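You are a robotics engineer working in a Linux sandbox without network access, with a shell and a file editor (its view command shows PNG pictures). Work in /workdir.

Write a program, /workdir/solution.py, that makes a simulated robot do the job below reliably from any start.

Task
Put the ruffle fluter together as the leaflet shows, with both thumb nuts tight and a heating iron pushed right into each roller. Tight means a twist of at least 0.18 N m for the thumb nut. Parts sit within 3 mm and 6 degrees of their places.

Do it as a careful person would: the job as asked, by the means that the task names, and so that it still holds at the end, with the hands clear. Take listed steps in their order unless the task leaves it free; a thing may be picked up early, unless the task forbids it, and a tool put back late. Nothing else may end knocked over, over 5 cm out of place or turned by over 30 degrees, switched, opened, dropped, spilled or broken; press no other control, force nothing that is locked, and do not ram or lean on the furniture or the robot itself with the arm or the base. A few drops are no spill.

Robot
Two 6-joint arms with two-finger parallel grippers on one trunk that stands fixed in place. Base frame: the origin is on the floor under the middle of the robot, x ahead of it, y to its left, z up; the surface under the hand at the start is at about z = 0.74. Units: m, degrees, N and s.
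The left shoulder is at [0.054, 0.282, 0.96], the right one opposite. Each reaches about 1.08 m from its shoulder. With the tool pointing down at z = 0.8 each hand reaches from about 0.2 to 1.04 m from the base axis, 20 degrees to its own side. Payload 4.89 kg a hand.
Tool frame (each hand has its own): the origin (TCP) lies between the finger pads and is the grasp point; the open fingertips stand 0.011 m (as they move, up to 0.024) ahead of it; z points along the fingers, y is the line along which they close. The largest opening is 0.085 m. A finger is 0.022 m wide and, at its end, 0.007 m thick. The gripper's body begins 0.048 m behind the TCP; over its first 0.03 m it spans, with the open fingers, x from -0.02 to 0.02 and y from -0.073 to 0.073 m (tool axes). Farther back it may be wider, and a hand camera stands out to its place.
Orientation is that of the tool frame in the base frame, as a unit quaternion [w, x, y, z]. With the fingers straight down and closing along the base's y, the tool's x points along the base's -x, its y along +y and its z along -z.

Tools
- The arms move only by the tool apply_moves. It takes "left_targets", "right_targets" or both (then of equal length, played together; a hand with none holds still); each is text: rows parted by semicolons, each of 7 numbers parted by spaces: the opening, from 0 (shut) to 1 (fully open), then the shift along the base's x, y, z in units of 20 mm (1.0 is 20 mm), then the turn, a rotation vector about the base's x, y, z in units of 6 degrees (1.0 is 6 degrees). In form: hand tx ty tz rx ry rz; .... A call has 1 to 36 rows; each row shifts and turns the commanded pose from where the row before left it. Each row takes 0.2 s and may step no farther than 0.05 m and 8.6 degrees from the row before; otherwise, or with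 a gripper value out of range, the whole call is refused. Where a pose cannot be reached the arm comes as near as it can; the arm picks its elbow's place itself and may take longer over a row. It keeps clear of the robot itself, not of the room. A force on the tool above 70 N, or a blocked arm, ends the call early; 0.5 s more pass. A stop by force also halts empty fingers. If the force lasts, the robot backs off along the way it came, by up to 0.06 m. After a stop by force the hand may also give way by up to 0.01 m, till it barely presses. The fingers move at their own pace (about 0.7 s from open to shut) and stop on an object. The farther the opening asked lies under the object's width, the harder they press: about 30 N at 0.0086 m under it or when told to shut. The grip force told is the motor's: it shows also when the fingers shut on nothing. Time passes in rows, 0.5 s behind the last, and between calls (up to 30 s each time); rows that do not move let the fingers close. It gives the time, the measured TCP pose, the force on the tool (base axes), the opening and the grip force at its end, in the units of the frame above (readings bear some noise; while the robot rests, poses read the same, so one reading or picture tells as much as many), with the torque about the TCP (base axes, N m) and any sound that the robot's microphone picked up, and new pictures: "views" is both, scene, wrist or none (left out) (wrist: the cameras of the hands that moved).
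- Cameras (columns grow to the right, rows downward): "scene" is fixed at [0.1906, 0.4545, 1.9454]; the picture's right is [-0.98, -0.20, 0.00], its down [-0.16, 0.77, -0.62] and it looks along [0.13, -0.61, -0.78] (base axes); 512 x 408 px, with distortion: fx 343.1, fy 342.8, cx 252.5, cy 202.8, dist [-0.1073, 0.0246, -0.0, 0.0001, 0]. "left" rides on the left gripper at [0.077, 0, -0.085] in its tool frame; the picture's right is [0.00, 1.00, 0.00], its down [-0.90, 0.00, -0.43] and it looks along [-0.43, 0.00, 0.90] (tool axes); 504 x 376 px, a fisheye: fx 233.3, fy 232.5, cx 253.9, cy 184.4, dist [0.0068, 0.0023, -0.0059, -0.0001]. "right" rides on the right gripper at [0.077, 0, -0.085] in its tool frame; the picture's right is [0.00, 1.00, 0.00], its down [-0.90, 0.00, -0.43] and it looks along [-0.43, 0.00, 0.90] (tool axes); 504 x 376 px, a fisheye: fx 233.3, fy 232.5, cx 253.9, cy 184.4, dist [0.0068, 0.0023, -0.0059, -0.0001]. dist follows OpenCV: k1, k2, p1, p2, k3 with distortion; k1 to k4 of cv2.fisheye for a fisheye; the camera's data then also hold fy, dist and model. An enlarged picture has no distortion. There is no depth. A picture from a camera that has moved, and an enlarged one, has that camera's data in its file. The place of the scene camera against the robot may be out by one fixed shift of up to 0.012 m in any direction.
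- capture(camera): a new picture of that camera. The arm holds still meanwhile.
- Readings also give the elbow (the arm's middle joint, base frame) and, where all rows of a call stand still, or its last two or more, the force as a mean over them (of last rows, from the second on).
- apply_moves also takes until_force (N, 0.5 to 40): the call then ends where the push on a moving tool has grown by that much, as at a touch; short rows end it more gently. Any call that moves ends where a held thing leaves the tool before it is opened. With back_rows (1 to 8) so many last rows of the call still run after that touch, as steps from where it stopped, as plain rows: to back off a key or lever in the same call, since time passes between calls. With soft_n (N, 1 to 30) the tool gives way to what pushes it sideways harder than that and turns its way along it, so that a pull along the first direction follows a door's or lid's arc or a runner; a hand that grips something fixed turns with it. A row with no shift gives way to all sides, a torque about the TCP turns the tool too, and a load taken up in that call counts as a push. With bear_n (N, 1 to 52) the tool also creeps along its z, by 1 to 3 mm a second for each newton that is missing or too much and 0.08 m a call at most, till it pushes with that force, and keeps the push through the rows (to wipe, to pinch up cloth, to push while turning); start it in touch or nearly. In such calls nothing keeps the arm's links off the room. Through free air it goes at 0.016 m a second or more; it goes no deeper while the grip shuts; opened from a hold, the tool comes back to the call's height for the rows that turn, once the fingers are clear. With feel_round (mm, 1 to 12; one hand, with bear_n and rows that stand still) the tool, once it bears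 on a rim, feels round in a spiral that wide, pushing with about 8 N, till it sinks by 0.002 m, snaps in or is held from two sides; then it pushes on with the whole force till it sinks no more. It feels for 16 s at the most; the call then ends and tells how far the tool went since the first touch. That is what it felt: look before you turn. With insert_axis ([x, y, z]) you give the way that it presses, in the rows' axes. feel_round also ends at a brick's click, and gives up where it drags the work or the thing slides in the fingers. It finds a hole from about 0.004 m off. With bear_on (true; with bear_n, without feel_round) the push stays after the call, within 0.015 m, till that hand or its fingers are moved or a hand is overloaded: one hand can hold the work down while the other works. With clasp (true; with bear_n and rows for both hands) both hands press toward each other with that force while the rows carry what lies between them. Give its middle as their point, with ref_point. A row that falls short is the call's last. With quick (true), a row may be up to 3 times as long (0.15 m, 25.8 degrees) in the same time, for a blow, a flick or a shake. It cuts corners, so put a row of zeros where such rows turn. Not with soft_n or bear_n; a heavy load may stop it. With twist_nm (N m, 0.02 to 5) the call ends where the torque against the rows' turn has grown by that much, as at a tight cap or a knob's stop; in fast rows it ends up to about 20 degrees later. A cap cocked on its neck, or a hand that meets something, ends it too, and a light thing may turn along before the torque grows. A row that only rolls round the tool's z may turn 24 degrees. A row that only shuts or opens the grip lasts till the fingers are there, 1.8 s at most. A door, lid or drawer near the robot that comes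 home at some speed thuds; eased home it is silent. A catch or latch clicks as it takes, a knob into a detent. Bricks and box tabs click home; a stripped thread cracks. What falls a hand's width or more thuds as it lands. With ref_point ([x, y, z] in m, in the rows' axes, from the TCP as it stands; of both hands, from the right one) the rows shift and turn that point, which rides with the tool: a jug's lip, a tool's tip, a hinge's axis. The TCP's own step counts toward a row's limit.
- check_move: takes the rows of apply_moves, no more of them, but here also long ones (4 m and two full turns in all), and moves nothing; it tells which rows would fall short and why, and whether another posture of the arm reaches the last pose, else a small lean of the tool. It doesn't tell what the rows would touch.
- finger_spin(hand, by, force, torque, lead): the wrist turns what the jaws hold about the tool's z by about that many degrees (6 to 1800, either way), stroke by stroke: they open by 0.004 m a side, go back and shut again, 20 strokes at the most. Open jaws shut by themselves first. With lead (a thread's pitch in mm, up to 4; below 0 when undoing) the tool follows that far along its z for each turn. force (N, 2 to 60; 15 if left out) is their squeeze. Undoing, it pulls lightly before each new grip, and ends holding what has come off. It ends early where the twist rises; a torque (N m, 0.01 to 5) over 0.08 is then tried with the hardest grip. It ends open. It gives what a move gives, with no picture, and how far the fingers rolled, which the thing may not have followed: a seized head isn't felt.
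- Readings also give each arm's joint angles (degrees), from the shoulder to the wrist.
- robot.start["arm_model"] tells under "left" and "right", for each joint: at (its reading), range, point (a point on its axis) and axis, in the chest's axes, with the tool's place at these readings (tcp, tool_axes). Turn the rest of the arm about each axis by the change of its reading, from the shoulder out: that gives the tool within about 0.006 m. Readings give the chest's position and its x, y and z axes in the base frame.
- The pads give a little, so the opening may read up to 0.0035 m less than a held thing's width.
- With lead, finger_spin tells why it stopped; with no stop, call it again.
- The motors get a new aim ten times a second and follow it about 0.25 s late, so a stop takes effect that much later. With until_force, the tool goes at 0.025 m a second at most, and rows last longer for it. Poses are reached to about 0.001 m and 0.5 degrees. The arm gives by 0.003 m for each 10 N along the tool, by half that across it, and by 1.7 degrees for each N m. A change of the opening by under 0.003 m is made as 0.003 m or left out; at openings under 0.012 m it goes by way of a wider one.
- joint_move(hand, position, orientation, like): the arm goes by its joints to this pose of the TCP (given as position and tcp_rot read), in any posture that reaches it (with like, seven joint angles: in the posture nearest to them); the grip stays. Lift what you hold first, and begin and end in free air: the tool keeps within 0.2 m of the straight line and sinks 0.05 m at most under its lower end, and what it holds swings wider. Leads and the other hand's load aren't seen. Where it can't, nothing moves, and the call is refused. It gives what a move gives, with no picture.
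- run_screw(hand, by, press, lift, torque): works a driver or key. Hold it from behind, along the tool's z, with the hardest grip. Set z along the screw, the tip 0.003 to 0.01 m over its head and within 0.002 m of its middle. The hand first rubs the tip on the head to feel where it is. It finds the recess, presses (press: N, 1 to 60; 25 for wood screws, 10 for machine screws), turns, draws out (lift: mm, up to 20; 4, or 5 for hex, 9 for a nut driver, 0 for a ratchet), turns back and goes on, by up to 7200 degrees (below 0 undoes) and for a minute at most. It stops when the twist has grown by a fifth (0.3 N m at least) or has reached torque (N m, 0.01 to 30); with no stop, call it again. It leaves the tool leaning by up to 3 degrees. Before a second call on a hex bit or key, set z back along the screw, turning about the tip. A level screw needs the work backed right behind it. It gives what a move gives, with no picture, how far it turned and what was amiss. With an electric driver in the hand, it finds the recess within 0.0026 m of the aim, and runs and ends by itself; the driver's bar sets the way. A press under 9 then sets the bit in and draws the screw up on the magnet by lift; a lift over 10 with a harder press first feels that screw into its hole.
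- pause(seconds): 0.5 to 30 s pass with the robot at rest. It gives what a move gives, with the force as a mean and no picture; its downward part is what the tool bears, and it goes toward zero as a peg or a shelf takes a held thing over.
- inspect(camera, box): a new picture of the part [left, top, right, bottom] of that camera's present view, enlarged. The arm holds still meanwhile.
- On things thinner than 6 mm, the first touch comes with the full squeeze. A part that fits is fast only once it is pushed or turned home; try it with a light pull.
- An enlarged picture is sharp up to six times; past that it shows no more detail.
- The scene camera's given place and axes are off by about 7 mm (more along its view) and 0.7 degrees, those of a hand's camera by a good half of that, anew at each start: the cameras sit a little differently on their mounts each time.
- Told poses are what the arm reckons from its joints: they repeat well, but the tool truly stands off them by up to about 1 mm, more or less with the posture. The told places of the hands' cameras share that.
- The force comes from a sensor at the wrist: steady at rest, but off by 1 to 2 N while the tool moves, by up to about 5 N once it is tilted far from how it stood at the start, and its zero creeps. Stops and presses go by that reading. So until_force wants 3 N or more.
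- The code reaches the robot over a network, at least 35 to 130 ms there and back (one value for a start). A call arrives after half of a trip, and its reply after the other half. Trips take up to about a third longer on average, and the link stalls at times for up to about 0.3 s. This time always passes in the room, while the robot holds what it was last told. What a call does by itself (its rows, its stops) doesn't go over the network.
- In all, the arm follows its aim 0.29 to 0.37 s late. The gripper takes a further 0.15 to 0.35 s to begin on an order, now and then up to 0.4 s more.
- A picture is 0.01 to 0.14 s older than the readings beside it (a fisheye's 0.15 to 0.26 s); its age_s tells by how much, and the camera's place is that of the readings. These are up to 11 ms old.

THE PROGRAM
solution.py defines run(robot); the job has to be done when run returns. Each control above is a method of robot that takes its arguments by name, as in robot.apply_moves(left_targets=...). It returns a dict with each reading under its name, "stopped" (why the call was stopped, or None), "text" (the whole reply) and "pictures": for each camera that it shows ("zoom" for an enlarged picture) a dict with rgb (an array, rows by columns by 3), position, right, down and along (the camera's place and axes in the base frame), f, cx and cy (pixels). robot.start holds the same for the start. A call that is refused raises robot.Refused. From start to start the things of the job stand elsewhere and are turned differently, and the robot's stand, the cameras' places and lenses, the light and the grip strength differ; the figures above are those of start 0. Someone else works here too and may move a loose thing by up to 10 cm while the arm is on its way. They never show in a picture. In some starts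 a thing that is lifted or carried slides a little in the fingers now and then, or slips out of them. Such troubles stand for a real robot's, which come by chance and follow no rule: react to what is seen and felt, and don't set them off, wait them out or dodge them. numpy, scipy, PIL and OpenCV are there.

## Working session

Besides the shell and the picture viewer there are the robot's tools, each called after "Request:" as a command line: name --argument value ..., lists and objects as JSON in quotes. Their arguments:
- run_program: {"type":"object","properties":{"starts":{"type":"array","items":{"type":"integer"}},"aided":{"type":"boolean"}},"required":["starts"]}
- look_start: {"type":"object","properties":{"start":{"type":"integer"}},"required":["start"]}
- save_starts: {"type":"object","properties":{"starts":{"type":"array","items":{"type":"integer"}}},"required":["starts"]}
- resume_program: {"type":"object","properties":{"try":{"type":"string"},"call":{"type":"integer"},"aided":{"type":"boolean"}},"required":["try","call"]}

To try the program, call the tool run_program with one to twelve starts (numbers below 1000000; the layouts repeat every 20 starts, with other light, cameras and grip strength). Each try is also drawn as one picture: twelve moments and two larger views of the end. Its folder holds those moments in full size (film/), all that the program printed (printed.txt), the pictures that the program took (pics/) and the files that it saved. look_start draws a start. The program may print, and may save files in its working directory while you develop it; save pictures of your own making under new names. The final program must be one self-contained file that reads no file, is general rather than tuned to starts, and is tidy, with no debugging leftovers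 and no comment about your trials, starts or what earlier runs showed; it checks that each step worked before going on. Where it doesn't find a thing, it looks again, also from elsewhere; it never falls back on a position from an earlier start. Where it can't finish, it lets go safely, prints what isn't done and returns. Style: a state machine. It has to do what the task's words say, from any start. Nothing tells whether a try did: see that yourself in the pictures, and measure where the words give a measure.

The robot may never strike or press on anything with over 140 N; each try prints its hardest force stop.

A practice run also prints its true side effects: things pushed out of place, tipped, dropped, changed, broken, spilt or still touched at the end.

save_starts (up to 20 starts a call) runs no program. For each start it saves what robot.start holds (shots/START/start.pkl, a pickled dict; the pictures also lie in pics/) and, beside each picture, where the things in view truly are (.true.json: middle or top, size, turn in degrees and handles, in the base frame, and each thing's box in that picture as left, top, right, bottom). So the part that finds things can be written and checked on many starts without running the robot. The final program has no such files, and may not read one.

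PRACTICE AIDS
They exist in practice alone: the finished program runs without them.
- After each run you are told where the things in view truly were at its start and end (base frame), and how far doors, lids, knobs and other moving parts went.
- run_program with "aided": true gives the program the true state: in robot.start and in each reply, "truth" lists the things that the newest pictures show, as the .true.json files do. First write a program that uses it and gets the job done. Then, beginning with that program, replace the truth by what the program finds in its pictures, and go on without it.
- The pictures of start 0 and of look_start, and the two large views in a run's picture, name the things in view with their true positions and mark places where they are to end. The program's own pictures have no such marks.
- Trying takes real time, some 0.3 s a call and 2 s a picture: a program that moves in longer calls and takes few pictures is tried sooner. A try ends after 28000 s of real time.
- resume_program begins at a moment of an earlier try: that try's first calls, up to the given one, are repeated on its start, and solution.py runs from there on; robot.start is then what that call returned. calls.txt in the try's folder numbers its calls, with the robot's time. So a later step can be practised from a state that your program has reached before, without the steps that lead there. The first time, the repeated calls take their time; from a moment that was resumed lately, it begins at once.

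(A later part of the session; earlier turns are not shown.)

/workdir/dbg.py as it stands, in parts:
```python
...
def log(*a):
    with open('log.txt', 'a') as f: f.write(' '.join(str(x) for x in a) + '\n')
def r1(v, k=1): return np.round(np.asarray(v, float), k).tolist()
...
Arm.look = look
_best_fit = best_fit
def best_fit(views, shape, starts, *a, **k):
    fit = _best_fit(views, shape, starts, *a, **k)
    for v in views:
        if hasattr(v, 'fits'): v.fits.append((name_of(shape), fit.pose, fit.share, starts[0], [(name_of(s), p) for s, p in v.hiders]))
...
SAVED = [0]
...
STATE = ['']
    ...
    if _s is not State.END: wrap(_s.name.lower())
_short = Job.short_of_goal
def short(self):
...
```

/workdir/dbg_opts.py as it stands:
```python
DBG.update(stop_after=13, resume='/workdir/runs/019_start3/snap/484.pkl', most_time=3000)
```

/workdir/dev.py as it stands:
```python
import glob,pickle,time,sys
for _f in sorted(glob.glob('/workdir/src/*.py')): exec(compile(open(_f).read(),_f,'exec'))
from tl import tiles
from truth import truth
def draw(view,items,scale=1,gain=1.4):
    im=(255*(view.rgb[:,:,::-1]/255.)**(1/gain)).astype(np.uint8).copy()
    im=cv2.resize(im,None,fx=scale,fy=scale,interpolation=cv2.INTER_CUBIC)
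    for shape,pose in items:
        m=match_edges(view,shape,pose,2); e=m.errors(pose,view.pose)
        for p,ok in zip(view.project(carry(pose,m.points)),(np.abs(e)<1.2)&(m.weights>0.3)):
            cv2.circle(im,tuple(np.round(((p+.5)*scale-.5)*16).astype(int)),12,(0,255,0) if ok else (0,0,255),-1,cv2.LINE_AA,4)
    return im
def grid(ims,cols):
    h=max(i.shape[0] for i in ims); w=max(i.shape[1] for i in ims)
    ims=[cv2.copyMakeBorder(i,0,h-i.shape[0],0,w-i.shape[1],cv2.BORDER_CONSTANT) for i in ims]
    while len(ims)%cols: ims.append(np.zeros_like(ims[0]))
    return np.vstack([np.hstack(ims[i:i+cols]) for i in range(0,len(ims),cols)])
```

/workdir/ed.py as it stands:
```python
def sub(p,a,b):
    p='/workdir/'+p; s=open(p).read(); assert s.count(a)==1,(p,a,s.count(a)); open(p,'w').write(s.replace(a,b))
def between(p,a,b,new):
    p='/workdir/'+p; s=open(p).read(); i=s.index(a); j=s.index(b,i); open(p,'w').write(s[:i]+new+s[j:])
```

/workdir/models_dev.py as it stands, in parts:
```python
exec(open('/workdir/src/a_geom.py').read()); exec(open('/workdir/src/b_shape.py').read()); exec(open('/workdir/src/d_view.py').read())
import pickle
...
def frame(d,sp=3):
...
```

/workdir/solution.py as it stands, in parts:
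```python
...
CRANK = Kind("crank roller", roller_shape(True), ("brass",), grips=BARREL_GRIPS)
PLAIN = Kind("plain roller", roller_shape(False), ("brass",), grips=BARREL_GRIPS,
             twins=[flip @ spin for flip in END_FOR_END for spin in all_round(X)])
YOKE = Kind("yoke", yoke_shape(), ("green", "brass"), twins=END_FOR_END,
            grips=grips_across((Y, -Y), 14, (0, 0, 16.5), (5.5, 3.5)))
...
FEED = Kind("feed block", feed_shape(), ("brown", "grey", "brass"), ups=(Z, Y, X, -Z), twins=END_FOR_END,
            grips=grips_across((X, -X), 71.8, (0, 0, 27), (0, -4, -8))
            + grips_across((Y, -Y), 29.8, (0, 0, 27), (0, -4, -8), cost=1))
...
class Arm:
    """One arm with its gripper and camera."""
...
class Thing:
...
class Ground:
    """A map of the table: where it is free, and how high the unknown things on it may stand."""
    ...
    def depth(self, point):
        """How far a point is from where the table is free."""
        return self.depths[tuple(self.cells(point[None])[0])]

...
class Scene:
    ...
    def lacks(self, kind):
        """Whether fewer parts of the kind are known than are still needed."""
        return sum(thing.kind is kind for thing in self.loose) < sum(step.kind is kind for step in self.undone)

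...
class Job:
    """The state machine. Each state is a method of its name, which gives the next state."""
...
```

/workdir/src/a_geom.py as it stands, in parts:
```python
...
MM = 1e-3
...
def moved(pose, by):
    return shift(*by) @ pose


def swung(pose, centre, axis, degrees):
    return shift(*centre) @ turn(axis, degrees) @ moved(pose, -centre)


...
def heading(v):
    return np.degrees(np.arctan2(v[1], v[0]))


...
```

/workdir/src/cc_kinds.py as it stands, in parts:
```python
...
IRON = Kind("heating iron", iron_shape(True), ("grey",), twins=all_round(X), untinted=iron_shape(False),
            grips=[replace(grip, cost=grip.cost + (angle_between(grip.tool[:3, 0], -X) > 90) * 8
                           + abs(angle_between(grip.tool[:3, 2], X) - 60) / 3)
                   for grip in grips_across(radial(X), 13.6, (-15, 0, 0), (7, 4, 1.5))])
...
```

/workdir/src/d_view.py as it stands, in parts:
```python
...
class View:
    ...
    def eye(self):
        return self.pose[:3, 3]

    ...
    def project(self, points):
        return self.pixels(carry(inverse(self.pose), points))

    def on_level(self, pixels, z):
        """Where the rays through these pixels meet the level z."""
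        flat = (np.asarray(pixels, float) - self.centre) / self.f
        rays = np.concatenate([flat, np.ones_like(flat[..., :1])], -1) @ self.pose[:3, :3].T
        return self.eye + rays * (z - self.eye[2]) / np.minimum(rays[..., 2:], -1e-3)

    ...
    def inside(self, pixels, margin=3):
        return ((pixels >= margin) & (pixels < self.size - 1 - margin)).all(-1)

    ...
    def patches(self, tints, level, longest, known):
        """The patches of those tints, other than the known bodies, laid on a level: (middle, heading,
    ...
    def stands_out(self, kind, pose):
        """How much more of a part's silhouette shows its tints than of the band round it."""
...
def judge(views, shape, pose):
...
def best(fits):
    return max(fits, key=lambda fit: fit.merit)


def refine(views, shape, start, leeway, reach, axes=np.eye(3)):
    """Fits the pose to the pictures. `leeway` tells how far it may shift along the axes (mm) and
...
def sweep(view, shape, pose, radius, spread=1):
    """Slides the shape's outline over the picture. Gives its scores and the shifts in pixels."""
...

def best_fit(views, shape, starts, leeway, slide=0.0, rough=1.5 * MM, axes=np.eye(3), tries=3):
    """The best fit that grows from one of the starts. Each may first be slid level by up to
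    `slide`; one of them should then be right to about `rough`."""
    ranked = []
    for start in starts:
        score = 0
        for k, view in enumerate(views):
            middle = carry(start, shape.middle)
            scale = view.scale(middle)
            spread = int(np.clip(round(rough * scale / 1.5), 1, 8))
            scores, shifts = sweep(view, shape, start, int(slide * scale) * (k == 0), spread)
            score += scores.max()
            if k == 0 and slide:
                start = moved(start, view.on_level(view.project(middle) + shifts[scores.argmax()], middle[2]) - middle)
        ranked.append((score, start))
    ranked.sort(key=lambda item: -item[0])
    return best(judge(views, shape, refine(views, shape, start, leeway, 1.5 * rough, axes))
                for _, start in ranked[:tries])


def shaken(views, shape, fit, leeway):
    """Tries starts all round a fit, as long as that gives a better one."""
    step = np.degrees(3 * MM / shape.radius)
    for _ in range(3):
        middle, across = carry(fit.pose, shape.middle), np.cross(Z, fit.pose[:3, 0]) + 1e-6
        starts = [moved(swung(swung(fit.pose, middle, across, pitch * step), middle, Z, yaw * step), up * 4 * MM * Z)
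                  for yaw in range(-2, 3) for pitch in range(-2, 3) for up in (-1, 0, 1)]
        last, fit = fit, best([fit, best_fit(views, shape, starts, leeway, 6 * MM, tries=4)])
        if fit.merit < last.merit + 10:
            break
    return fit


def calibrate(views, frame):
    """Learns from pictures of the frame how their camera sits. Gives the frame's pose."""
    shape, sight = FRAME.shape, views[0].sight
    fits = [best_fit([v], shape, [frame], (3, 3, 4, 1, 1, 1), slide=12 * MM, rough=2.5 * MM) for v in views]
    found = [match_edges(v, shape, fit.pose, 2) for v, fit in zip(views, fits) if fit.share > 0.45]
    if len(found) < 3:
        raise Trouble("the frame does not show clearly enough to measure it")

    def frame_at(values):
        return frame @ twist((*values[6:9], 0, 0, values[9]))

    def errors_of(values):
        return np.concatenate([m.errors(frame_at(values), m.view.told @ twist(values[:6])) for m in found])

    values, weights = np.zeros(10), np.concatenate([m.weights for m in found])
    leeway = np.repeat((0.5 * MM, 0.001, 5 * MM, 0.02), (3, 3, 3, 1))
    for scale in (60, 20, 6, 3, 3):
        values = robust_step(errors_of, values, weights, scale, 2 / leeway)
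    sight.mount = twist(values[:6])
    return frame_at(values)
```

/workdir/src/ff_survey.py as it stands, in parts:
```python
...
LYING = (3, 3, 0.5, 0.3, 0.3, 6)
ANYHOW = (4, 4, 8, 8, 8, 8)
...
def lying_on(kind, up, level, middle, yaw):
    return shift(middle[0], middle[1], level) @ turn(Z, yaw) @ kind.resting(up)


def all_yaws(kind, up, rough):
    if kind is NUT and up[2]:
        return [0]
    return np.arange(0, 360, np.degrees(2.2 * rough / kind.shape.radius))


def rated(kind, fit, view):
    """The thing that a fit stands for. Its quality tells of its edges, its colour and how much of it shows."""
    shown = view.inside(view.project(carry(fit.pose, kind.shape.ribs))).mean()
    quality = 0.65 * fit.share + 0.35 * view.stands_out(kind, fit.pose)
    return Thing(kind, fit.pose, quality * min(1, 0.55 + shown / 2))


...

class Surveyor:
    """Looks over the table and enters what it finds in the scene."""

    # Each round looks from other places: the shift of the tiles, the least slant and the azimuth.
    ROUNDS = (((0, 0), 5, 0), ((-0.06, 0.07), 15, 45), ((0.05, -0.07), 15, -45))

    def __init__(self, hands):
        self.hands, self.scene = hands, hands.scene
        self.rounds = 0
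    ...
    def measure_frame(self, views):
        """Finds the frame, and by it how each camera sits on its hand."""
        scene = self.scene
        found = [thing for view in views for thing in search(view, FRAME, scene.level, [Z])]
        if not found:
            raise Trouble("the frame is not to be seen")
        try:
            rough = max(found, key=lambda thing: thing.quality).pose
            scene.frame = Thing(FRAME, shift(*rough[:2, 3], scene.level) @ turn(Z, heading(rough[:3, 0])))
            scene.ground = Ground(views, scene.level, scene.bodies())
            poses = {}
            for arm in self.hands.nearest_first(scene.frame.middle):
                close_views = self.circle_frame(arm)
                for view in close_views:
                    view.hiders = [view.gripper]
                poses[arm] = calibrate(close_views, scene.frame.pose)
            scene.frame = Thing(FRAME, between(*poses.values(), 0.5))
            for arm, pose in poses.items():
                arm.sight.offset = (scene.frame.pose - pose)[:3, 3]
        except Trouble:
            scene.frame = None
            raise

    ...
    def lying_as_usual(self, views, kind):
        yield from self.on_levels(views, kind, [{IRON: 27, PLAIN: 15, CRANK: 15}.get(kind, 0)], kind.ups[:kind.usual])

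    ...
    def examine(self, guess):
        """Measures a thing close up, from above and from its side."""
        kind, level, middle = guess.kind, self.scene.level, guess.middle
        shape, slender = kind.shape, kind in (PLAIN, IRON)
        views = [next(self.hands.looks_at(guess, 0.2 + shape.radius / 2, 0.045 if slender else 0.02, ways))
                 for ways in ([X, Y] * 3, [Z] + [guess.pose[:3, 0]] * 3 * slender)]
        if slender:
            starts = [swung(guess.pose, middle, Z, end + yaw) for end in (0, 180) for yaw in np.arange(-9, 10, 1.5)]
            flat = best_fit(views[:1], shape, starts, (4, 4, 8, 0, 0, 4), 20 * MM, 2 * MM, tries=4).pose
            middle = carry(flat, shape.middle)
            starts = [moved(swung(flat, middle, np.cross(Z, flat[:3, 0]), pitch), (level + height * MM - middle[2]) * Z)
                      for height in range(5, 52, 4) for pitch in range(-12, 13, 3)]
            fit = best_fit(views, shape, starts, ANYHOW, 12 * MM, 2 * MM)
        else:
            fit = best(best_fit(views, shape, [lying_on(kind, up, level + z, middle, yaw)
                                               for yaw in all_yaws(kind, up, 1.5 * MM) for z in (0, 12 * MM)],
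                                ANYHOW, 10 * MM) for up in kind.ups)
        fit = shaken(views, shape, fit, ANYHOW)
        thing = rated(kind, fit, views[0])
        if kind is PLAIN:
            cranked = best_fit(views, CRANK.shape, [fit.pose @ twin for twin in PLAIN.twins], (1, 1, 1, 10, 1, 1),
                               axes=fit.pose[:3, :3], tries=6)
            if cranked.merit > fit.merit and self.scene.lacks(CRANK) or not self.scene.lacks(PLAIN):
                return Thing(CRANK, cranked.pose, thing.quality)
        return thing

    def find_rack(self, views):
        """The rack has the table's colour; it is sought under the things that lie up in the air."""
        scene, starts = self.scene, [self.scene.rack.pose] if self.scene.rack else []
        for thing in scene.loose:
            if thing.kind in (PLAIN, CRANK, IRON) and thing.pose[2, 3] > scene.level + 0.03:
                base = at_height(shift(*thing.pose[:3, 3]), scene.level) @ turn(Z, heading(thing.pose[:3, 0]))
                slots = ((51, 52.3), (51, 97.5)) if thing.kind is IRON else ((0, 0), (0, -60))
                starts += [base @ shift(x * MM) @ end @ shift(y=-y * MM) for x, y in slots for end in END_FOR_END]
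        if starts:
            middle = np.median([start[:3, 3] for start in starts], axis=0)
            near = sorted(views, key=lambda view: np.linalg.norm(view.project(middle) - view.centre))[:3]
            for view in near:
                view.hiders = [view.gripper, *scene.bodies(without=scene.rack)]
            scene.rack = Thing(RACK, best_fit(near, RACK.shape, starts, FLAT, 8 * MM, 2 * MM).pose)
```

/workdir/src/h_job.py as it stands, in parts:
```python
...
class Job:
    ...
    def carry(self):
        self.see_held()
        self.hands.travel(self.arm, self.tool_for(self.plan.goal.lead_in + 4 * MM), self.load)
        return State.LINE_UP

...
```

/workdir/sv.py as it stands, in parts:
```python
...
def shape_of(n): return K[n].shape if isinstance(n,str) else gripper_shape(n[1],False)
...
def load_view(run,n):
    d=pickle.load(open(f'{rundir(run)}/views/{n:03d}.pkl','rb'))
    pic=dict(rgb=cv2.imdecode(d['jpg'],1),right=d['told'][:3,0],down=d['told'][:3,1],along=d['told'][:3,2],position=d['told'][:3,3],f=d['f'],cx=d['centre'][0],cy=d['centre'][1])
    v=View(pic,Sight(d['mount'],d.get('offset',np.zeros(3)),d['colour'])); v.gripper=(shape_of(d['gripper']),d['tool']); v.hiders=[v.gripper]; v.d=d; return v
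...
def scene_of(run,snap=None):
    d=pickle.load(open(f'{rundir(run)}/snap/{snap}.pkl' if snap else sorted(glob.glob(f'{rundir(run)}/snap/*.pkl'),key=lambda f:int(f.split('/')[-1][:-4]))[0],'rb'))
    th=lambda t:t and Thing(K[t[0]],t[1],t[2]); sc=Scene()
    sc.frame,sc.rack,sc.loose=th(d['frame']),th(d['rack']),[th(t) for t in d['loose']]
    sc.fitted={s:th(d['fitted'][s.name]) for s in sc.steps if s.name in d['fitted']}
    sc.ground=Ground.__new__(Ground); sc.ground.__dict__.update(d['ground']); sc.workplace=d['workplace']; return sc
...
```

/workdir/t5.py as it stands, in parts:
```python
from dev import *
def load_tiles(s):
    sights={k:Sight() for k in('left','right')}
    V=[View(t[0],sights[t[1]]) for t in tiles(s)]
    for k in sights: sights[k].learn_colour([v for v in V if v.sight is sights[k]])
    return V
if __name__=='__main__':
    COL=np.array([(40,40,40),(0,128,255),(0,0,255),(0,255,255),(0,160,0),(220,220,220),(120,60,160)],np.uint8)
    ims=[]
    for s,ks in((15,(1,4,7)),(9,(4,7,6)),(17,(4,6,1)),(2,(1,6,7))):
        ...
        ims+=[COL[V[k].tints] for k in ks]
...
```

View /workdir/v/a.png

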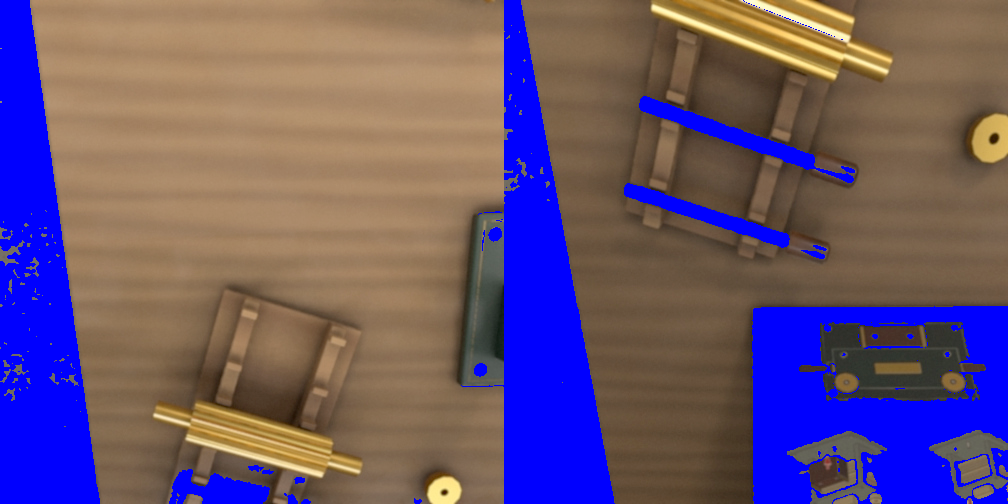

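```bash
cd /workdir && cat > t10.py <<'E'
from sv import *
run='019_start6'
for n in (1,2,3,24,25,26,27):
    v=load_view(run,n)
    for name,pose,share,start,hid in v.d['fits']:
        if name=='heating iron':
            v.hiders=[(shape_of(a),b) for a,b in hid]
            print(n,np.round(carry(pose,IRON.shape.middle),4),round(heading(pose[:3,0]),1),np.round(pose[2,:3],2),round(share,2),round(v.stands_out(IRON,pose),2))
E
python3 t10.py
```

```text
1 [ 0.7801 -0.3129  0.773 ] -91.7 [ 0. -0.  1.] 0.19 0.0
2 [ 0.8659 -0.32    0.773 ] 73.7 [ 0. -0.  1.] 0.57 0.08
2 [ 0.8248 -0.3055  0.7729] -107.9 [ 0. -0.  1.] 0.52 0.63
2 [ 0.8258 -0.4238  0.773 ] -0.0 [-0. -0.  1.] 0.32 -0.3
3 [0.9819 0.1251 0.773 ] -151.4 [-0. -0.  1.] 0.66 -0.31
26 [ 0.8254 -0.3055  0.7732] -106.9 [ 0. -0.  1.] 0.54 0.44
26 [ 0.8255 -0.3056  0.772 ] -106.7 [-0.04  0.    1.  ] 0.63 0.45
26 [ 0.8244 -0.3052  0.7753] -108.1 [ 0.03 -0.    1.  ] 0.5 0.62
27 [ 0.8255 -0.3056  0.772 ] -106.7 [-0.04  0.    1.  ] 0.63 0.36
27 [ 0.8244 -0.3052  0.7753] -108.1 [ 0.03 -0.    1.  ] 0.5 0.44
```

```bash
cd /workdir && cat > t10.py <<'E'
from sv import *
run='019_start6'
vs=[load_view(run,n) for n in (26,27)]
p=[f for f in vs[1].d['fits']][-2][1]
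rng=np.random.default_rng(0); res=[]
t0=time.time()
for k in range(40):
    m=carry(p,IRON.shape.middle)
    s=moved(swung(swung(p,m,Z,rng.normal()*1.5),m,p[:3,1],rng.normal()*2),rng.normal(size=3)*.0015)
    f=judge(vs,IRON.shape,refine(vs,IRON.shape,s,ANYHOW,2.25*MM)); res.append(f)
print(time.time()-t0)
res.sort(key=lambda f:-f.merit)
for f in res[:30:3]: print(np.round(carry(f.pose,IRON.shape.middle),4),round(heading(f.pose[:3,0]),1),np.round(f.pose[2,:3],2),round(f.share,2),[round(v.stands_out(IRON,f.pose),2) for v in vs])
ims=[]
for v in vs:
    im=draw(v,[(IRON.shape,res[0].pose)],3); x,y=(v.project(carry(res[0].pose,IRON.shape.middle))*3).astype(int); ims.append(im[y-160:y+160,x-420:x+420])
cv2.imwrite('v/a.png',grid(ims,1))
E
python3 t10.py
```

```text
2.4505043029785156
[ 0.8248 -0.305   0.7728] -108.1 [-0.02 -0.    1.  ] 0.63 [np.float64(0.64), np.float64(0.36)]
[ 0.8247 -0.305   0.7728] -108.0 [-0.02 -0.    1.  ] 0.63 [np.float64(0.63), np.float64(0.36)]
[ 0.8263 -0.3059  0.7714] -105.8 [-0.05  0.    1.  ] 0.62 [np.float64(0.26), np.float64(0.36)]
[ 0.8262 -0.3059  0.7714] -105.9 [-0.05  0.    1.  ] 0.61 [np.float64(0.28), np.float64(0.36)]
[ 0.8261 -0.3059  0.7715] -105.9 [-0.05  0.    1.  ] 0.6 [np.float64(0.27), np.float64(0.36)]
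[ 0.8251 -0.3049  0.7725] -108.5 [-0.01  0.    1.  ] 0.57 [np.float64(0.61), np.float64(0.35)]
[ 0.8255 -0.3053  0.7743] -106.8 [ 0.01 -0.    1.  ] 0.53 [np.float64(0.43), np.float64(0.46)]
[ 0.8257 -0.3053  0.7702] -106.9 [ 0.02 -0.    1.  ] 0.48 [np.float64(0.43), np.float64(0.34)]
[ 0.827  -0.3057  0.7719] -108.3 [-0.08  0.    1.  ] 0.44 [np.float64(0.28), np.float64(0.24)]
[ 0.8269 -0.3051  0.7731] -105.2 [-0.02  0.    1.  ] 0.43 [np.float64(0.14), np.float64(0.48)]
```

View /workdir/v/a.png

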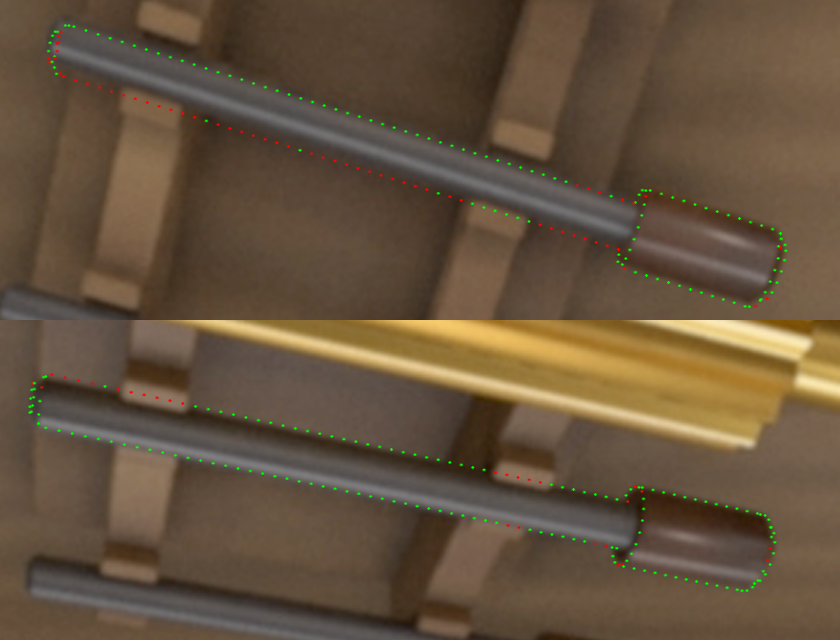

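```bash
cd /workdir && cat t6.py truth.py; nproc; free -g | head -2
```

```text
from t5 import *
NAMES={'half bearing':HALF,'double bearing':DOUBLE,'rubber buffer':BUFFER,'plain roller':PLAIN,'crank roller':PLAIN,'heating iron':IRON,'fluter yoke':YOKE,'feed block':FEED,'thumb nut':NUT}
import collections
good=collections.defaultdict(list); bad=collections.defaultdict(list); tm=collections.Counter(); FRS={}
for s in map(int,sys.argv[1:]):
    V=load_tiles(s); T=truth(s); t0=time.time()
    fr=max((t for v in V for t in search(v,FRAME,.74,[Z])),key=lambda t:t.merit); tm['frame']+=time.time()-t0
    if fr.share<.6: print(s,'frame',np.round(fr.pose[:2,3],3),round(heading(fr.pose[:3,0]),1),round(fr.share,2))
    for v in V: v.hiders=[fr.body]
    for kind,level in((PLAIN,.76),(YOKE,.74),(FEED,.74),(IRON,.767),(NUT,.74),(HALF,.74),(DOUBLE,.74),(BUFFER,.74)):
        t0=time.time(); C=[t for v in V for t in search(v,kind,level,kind.ups[:kind.usual])]; tm[kind.name]+=time.time()-t0
        used=set()
        for t in T:
            if NAMES[t['name']] is kind:
                near=[c for c in C if np.linalg.norm((c.middle-t['centre'])[:2])<(0.035 if t['name']=='crank roller' else .013)]; used|=set(map(id,near))
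                if not near: print('  MISS',s,t['name'],t['centre']); continue
                c=max(near,key=lambda c:c.merit); good[kind.name].append((c.share,c.out,s))
                dy=(heading(c.pose[:3,0])-t['yaw']+90)%180-90
                if kind is not NUT and (abs(dy)>3 or (kind is HALF and (c.pose[2,2]<0)!=(t['tilt']>90))): print('  ODD',s,t['name'],t['centre'],round(dy,1),round(c.pose[2,2],1),t['tilt'],round(c.share,2))
        bad[kind.name]+=[(c.share,c.out,s,*c.middle[:2]) for c in C if id(c) not in used]
pickle.dump((dict(good),dict(bad)),open(f'/tmp/gb{sys.argv[1]}.pkl','wb'))
print({k:round(v,1) for k,v in tm.items()})
import json,glob
def truth(s):
    out={}
    for c in ['scene','right','left']:
        for t in json.load(open(f'shots/{s}/pics/000_{c}.true.json'))['things']:
            out[(t['name'],tuple(t['centre']))]=t
    return sorted(out.values(),key=lambda t:t['name'])
if __name__=='__main__':
    import collections
    by=collections.defaultdict(list)
    for s in range(20):
        T=truth(s)
        print(s,len(T))
        for t in T: by[t['name']].append((s,t))
    for n,l in by.items():
        import numpy as np
        C=np.array([t['centre'] for s,t in l])
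        print(n,len(l),C.min(0),C.max(0),set(tuple(t['size']) for s,t in l),collections.Counter(t['tilt'] for s,t in l), set(k for s,t in l for k in t))
    for n in ['crank roller','plain roller','heating iron','feed block','fluter yoke']:
        for s,t in by[n]: print(n,s,t['centre'],t['yaw'],t['tilt'])
2
               total        used        free      shared  buff/cache   available
Mem:               3           0           3           0           0           3
```

```bash
cd /workdir && python3 - <<'E'
from ed import *
between('src/d_view.py','def best_fit(views','def calibrate','''def fits_from(views, shape, starts, leeway, slide=0.0, rough=1.5 * MM, axes=np.eye(3), tries=3):
    """The fits that grow from the most promising starts. Each may first be slid level by up to
    `slide`; one of them should then be right to about `rough`."""
    ranked = []
    for start in starts:
        score = 0
        for k, view in enumerate(views):
            middle = carry(start, shape.middle)
            scale = view.scale(middle)
            spread = int(np.clip(round(rough * scale / 1.5), 1, 8))
            scores, shifts = sweep(view, shape, start, int(slide * scale) * (k == 0), spread)
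            score += scores.max()
            if k == 0 and slide:
                start = moved(start, view.on_level(view.project(middle) + shifts[scores.argmax()], middle[2]) - middle)
        ranked.append((score, start))
    ranked.sort(key=lambda item: -item[0])
    return [judge(views, shape, refine(views, shape, start, leeway, 1.5 * rough, axes)) for _, start in ranked[:tries]]


def best_fit(*arguments, **options):
    return best(fits_from(*arguments, **options))


''')
between('src/ff_survey.py','def rated(','class Surveyor','''def likeliest(things):
    return max(things, key=lambda thing: thing.quality)


def find(views, kind, *arguments, **options):
    """The best of the fits as a thing. Its quality tells of its edges, its colour and how much of it shows."""
    def rated(fit):
        shown = views[0].inside(views[0].project(carry(fit.pose, kind.shape.ribs))).mean()
        quality = 0.65 * fit.share + 0.35 * np.mean([view.stands_out(kind, fit.pose) for view in views])
        return Thing(kind, fit.pose, quality * min(1, 0.55 + shown / 2))

    return likeliest(map(rated, fits_from(views, kind.shape, *arguments, **options)))


def shaken(views, thing):
    """Tries starts all round a thing's pose, as long as that gives a better one."""
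    step = np.degrees(3 * MM / thing.kind.shape.radius)
    for _ in range(3):
        middle, across = thing.middle, np.cross(Z, thing.pose[:3, 0]) + 1e-6
        starts = [moved(swung(swung(thing.pose, middle, across, pitch * step), middle, Z, yaw * step), up * 4 * MM * Z)
                  for yaw in range(-2, 3) for pitch in range(-2, 3) for up in (-1, 0, 1)]
        last, thing = thing, likeliest([thing, find(views, thing.kind, starts, ANYHOW, 6 * MM, tries=8)])
        if thing.quality < last.quality + 0.02:
            break
    return thing


def search(view, kind, level, ups, known=(), ground=None):
    """Fits the kind, lying on that level, to each patch of its colour and about its size."""
    shape = kind.shape
    narrow, wide, long = np.sort(shape.size)
    slender, rough = long > 2 * wide, max(1.5 * MM, shape.radius / 25)
    for middle, direction, length, width in view.patches(kind.tints, level + shape.size[2] / 2, 2 * long, known):
        if length < 0.45 * long or width < 0.3 * narrow or ground and ground.depth(middle) > wide / 2 + 15 * MM:
            continue
        lengthwise = direction + np.array([[0, -3, 3], [180, 177, 183]])
        yield likeliest(find([view], kind, [lying_on(kind, up, level, middle, yaw) for yaw in yaws],
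                             LYING, abs(length - long) / 2 + 0.25 * wide, rough) for up in ups
                        for yaws in (lengthwise if slender and length > 1.8 * width else [all_yaws(kind, up, rough)]))


''')
sub('src/ff_survey.py','rough = max(found, key=lambda thing: thing.quality).pose','rough = likeliest(found).pose')
between('src/ff_survey.py','        if slender:\n            starts','    def find_rack','''        if slender:
            flat = likeliest(find(views[:1], kind, [swung(guess.pose, middle, Z, end + yaw) for yaw in np.arange(-9, 10, 1.5)],
                                  (4, 4, 8, 0, 0, 4), 20 * MM, 2 * MM, tries=4) for end in (0, 180))
            middle, across = flat.middle, np.cross(Z, flat.pose[:3, 0])
            starts = [moved(swung(flat.pose, middle, across, pitch), (level + height * MM - middle[2]) * Z)
                      for height in range(5, 52, 4) for pitch in range(-12, 13, 3)]
            thing = find(views, kind, starts, ANYHOW, 12 * MM, 2 * MM, tries=5)
        else:
            thing = likeliest(find(views, kind, [lying_on(kind, up, level + z, middle, yaw)
                                                 for yaw in all_yaws(kind, up, 1.5 * MM) for z in (0, 12 * MM)],
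                                   ANYHOW, 10 * MM) for up in kind.ups)
        thing = shaken(views, thing)
        if kind is PLAIN:
            cranked = best_fit(views, CRANK.shape, [thing.pose @ twin for twin in PLAIN.twins], (1, 1, 1, 10, 1, 1),
                               axes=thing.pose[:3, :3], tries=6)
            has_crank = cranked.merit > judge(views, shape, thing.pose).merit
            if has_crank and self.scene.lacks(CRANK) or not self.scene.lacks(PLAIN):
                return Thing(CRANK, cranked.pose, thing.quality)
        return thing

''')
sub('dbg.py','''_best_fit = best_fit
def best_fit(views, shape, starts, *a, **k):
    fit = _best_fit(views, shape, starts, *a, **k)
''','''_fits_from = fits_from
def fits_from(views, shape, starts, *a, **k):
    fits = _fits_from(views, shape, starts, *a, **k); fit = best(fits)
''')
sub('dbg.py','''    return fit
SAVED''','''    return fits
SAVED''')
sub('dbg.py','''_short = Job.short_of_goal''','''_centre = Arm.trim
def trim(self, pose, within=0.4 * MM):
    _centre(self, pose, within)
    if STATE[0] == 'centre': log('   trim miss', r1((self.pose - pose)[:3, 3] / MM, 2), 'y', r1(self.pose[1, 3] / MM))
Arm.trim = trim
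_short = Job.short_of_goal''')
E
cat > t10.py <<'E'
from sv import *
run='019_start6'; sc=scene_of(run); views=[load_view(run,n) for n in range(12)]
sc.loose=[t for t in sc.loose if t.kind in (PLAIN,CRANK,YOKE,FEED)]; sc.rack=None
sc.ground=Ground(views,sc.level,[sc.frame.body])
class H(NoHands):
    def looks_at(s,*a): yield s.v.pop(0)
h=H(sc); su=Surveyor(h)
L=list(su.lying_as_usual(views,IRON))
for t in L[:4]: print(np.round(t.middle,3),round(heading(t.pose[:3,0])),round(t.quality,2))
h.v=[load_view(run,n) for n in (26,27)]; t0=time.time(); t=su.examine(L[1]); print(np.round(t.middle,4),round(heading(t.pose[:3,0]),1),t.pose[2,0],round(t.quality,2),time.time()-t0)
E
python3 t10.py; echo "DBG.update(most_time=3500)" > dbg_opts.py; python3 build.py dbg.py; python3 -m pyflakes solution.py 2>&1 | head
```

```text
[ 0.867 -0.32   0.773] -109 0.68
[ 0.825 -0.306  0.773] -108 0.53
[0.982 0.125 0.773] -151 0.33
[0.288 0.073 0.773] 61 0.2
[ 0.8247 -0.305   0.7729] -108.0 -0.017476396465308335 0.58 2.5791125297546387
python3.13: No module named pyflakes
```

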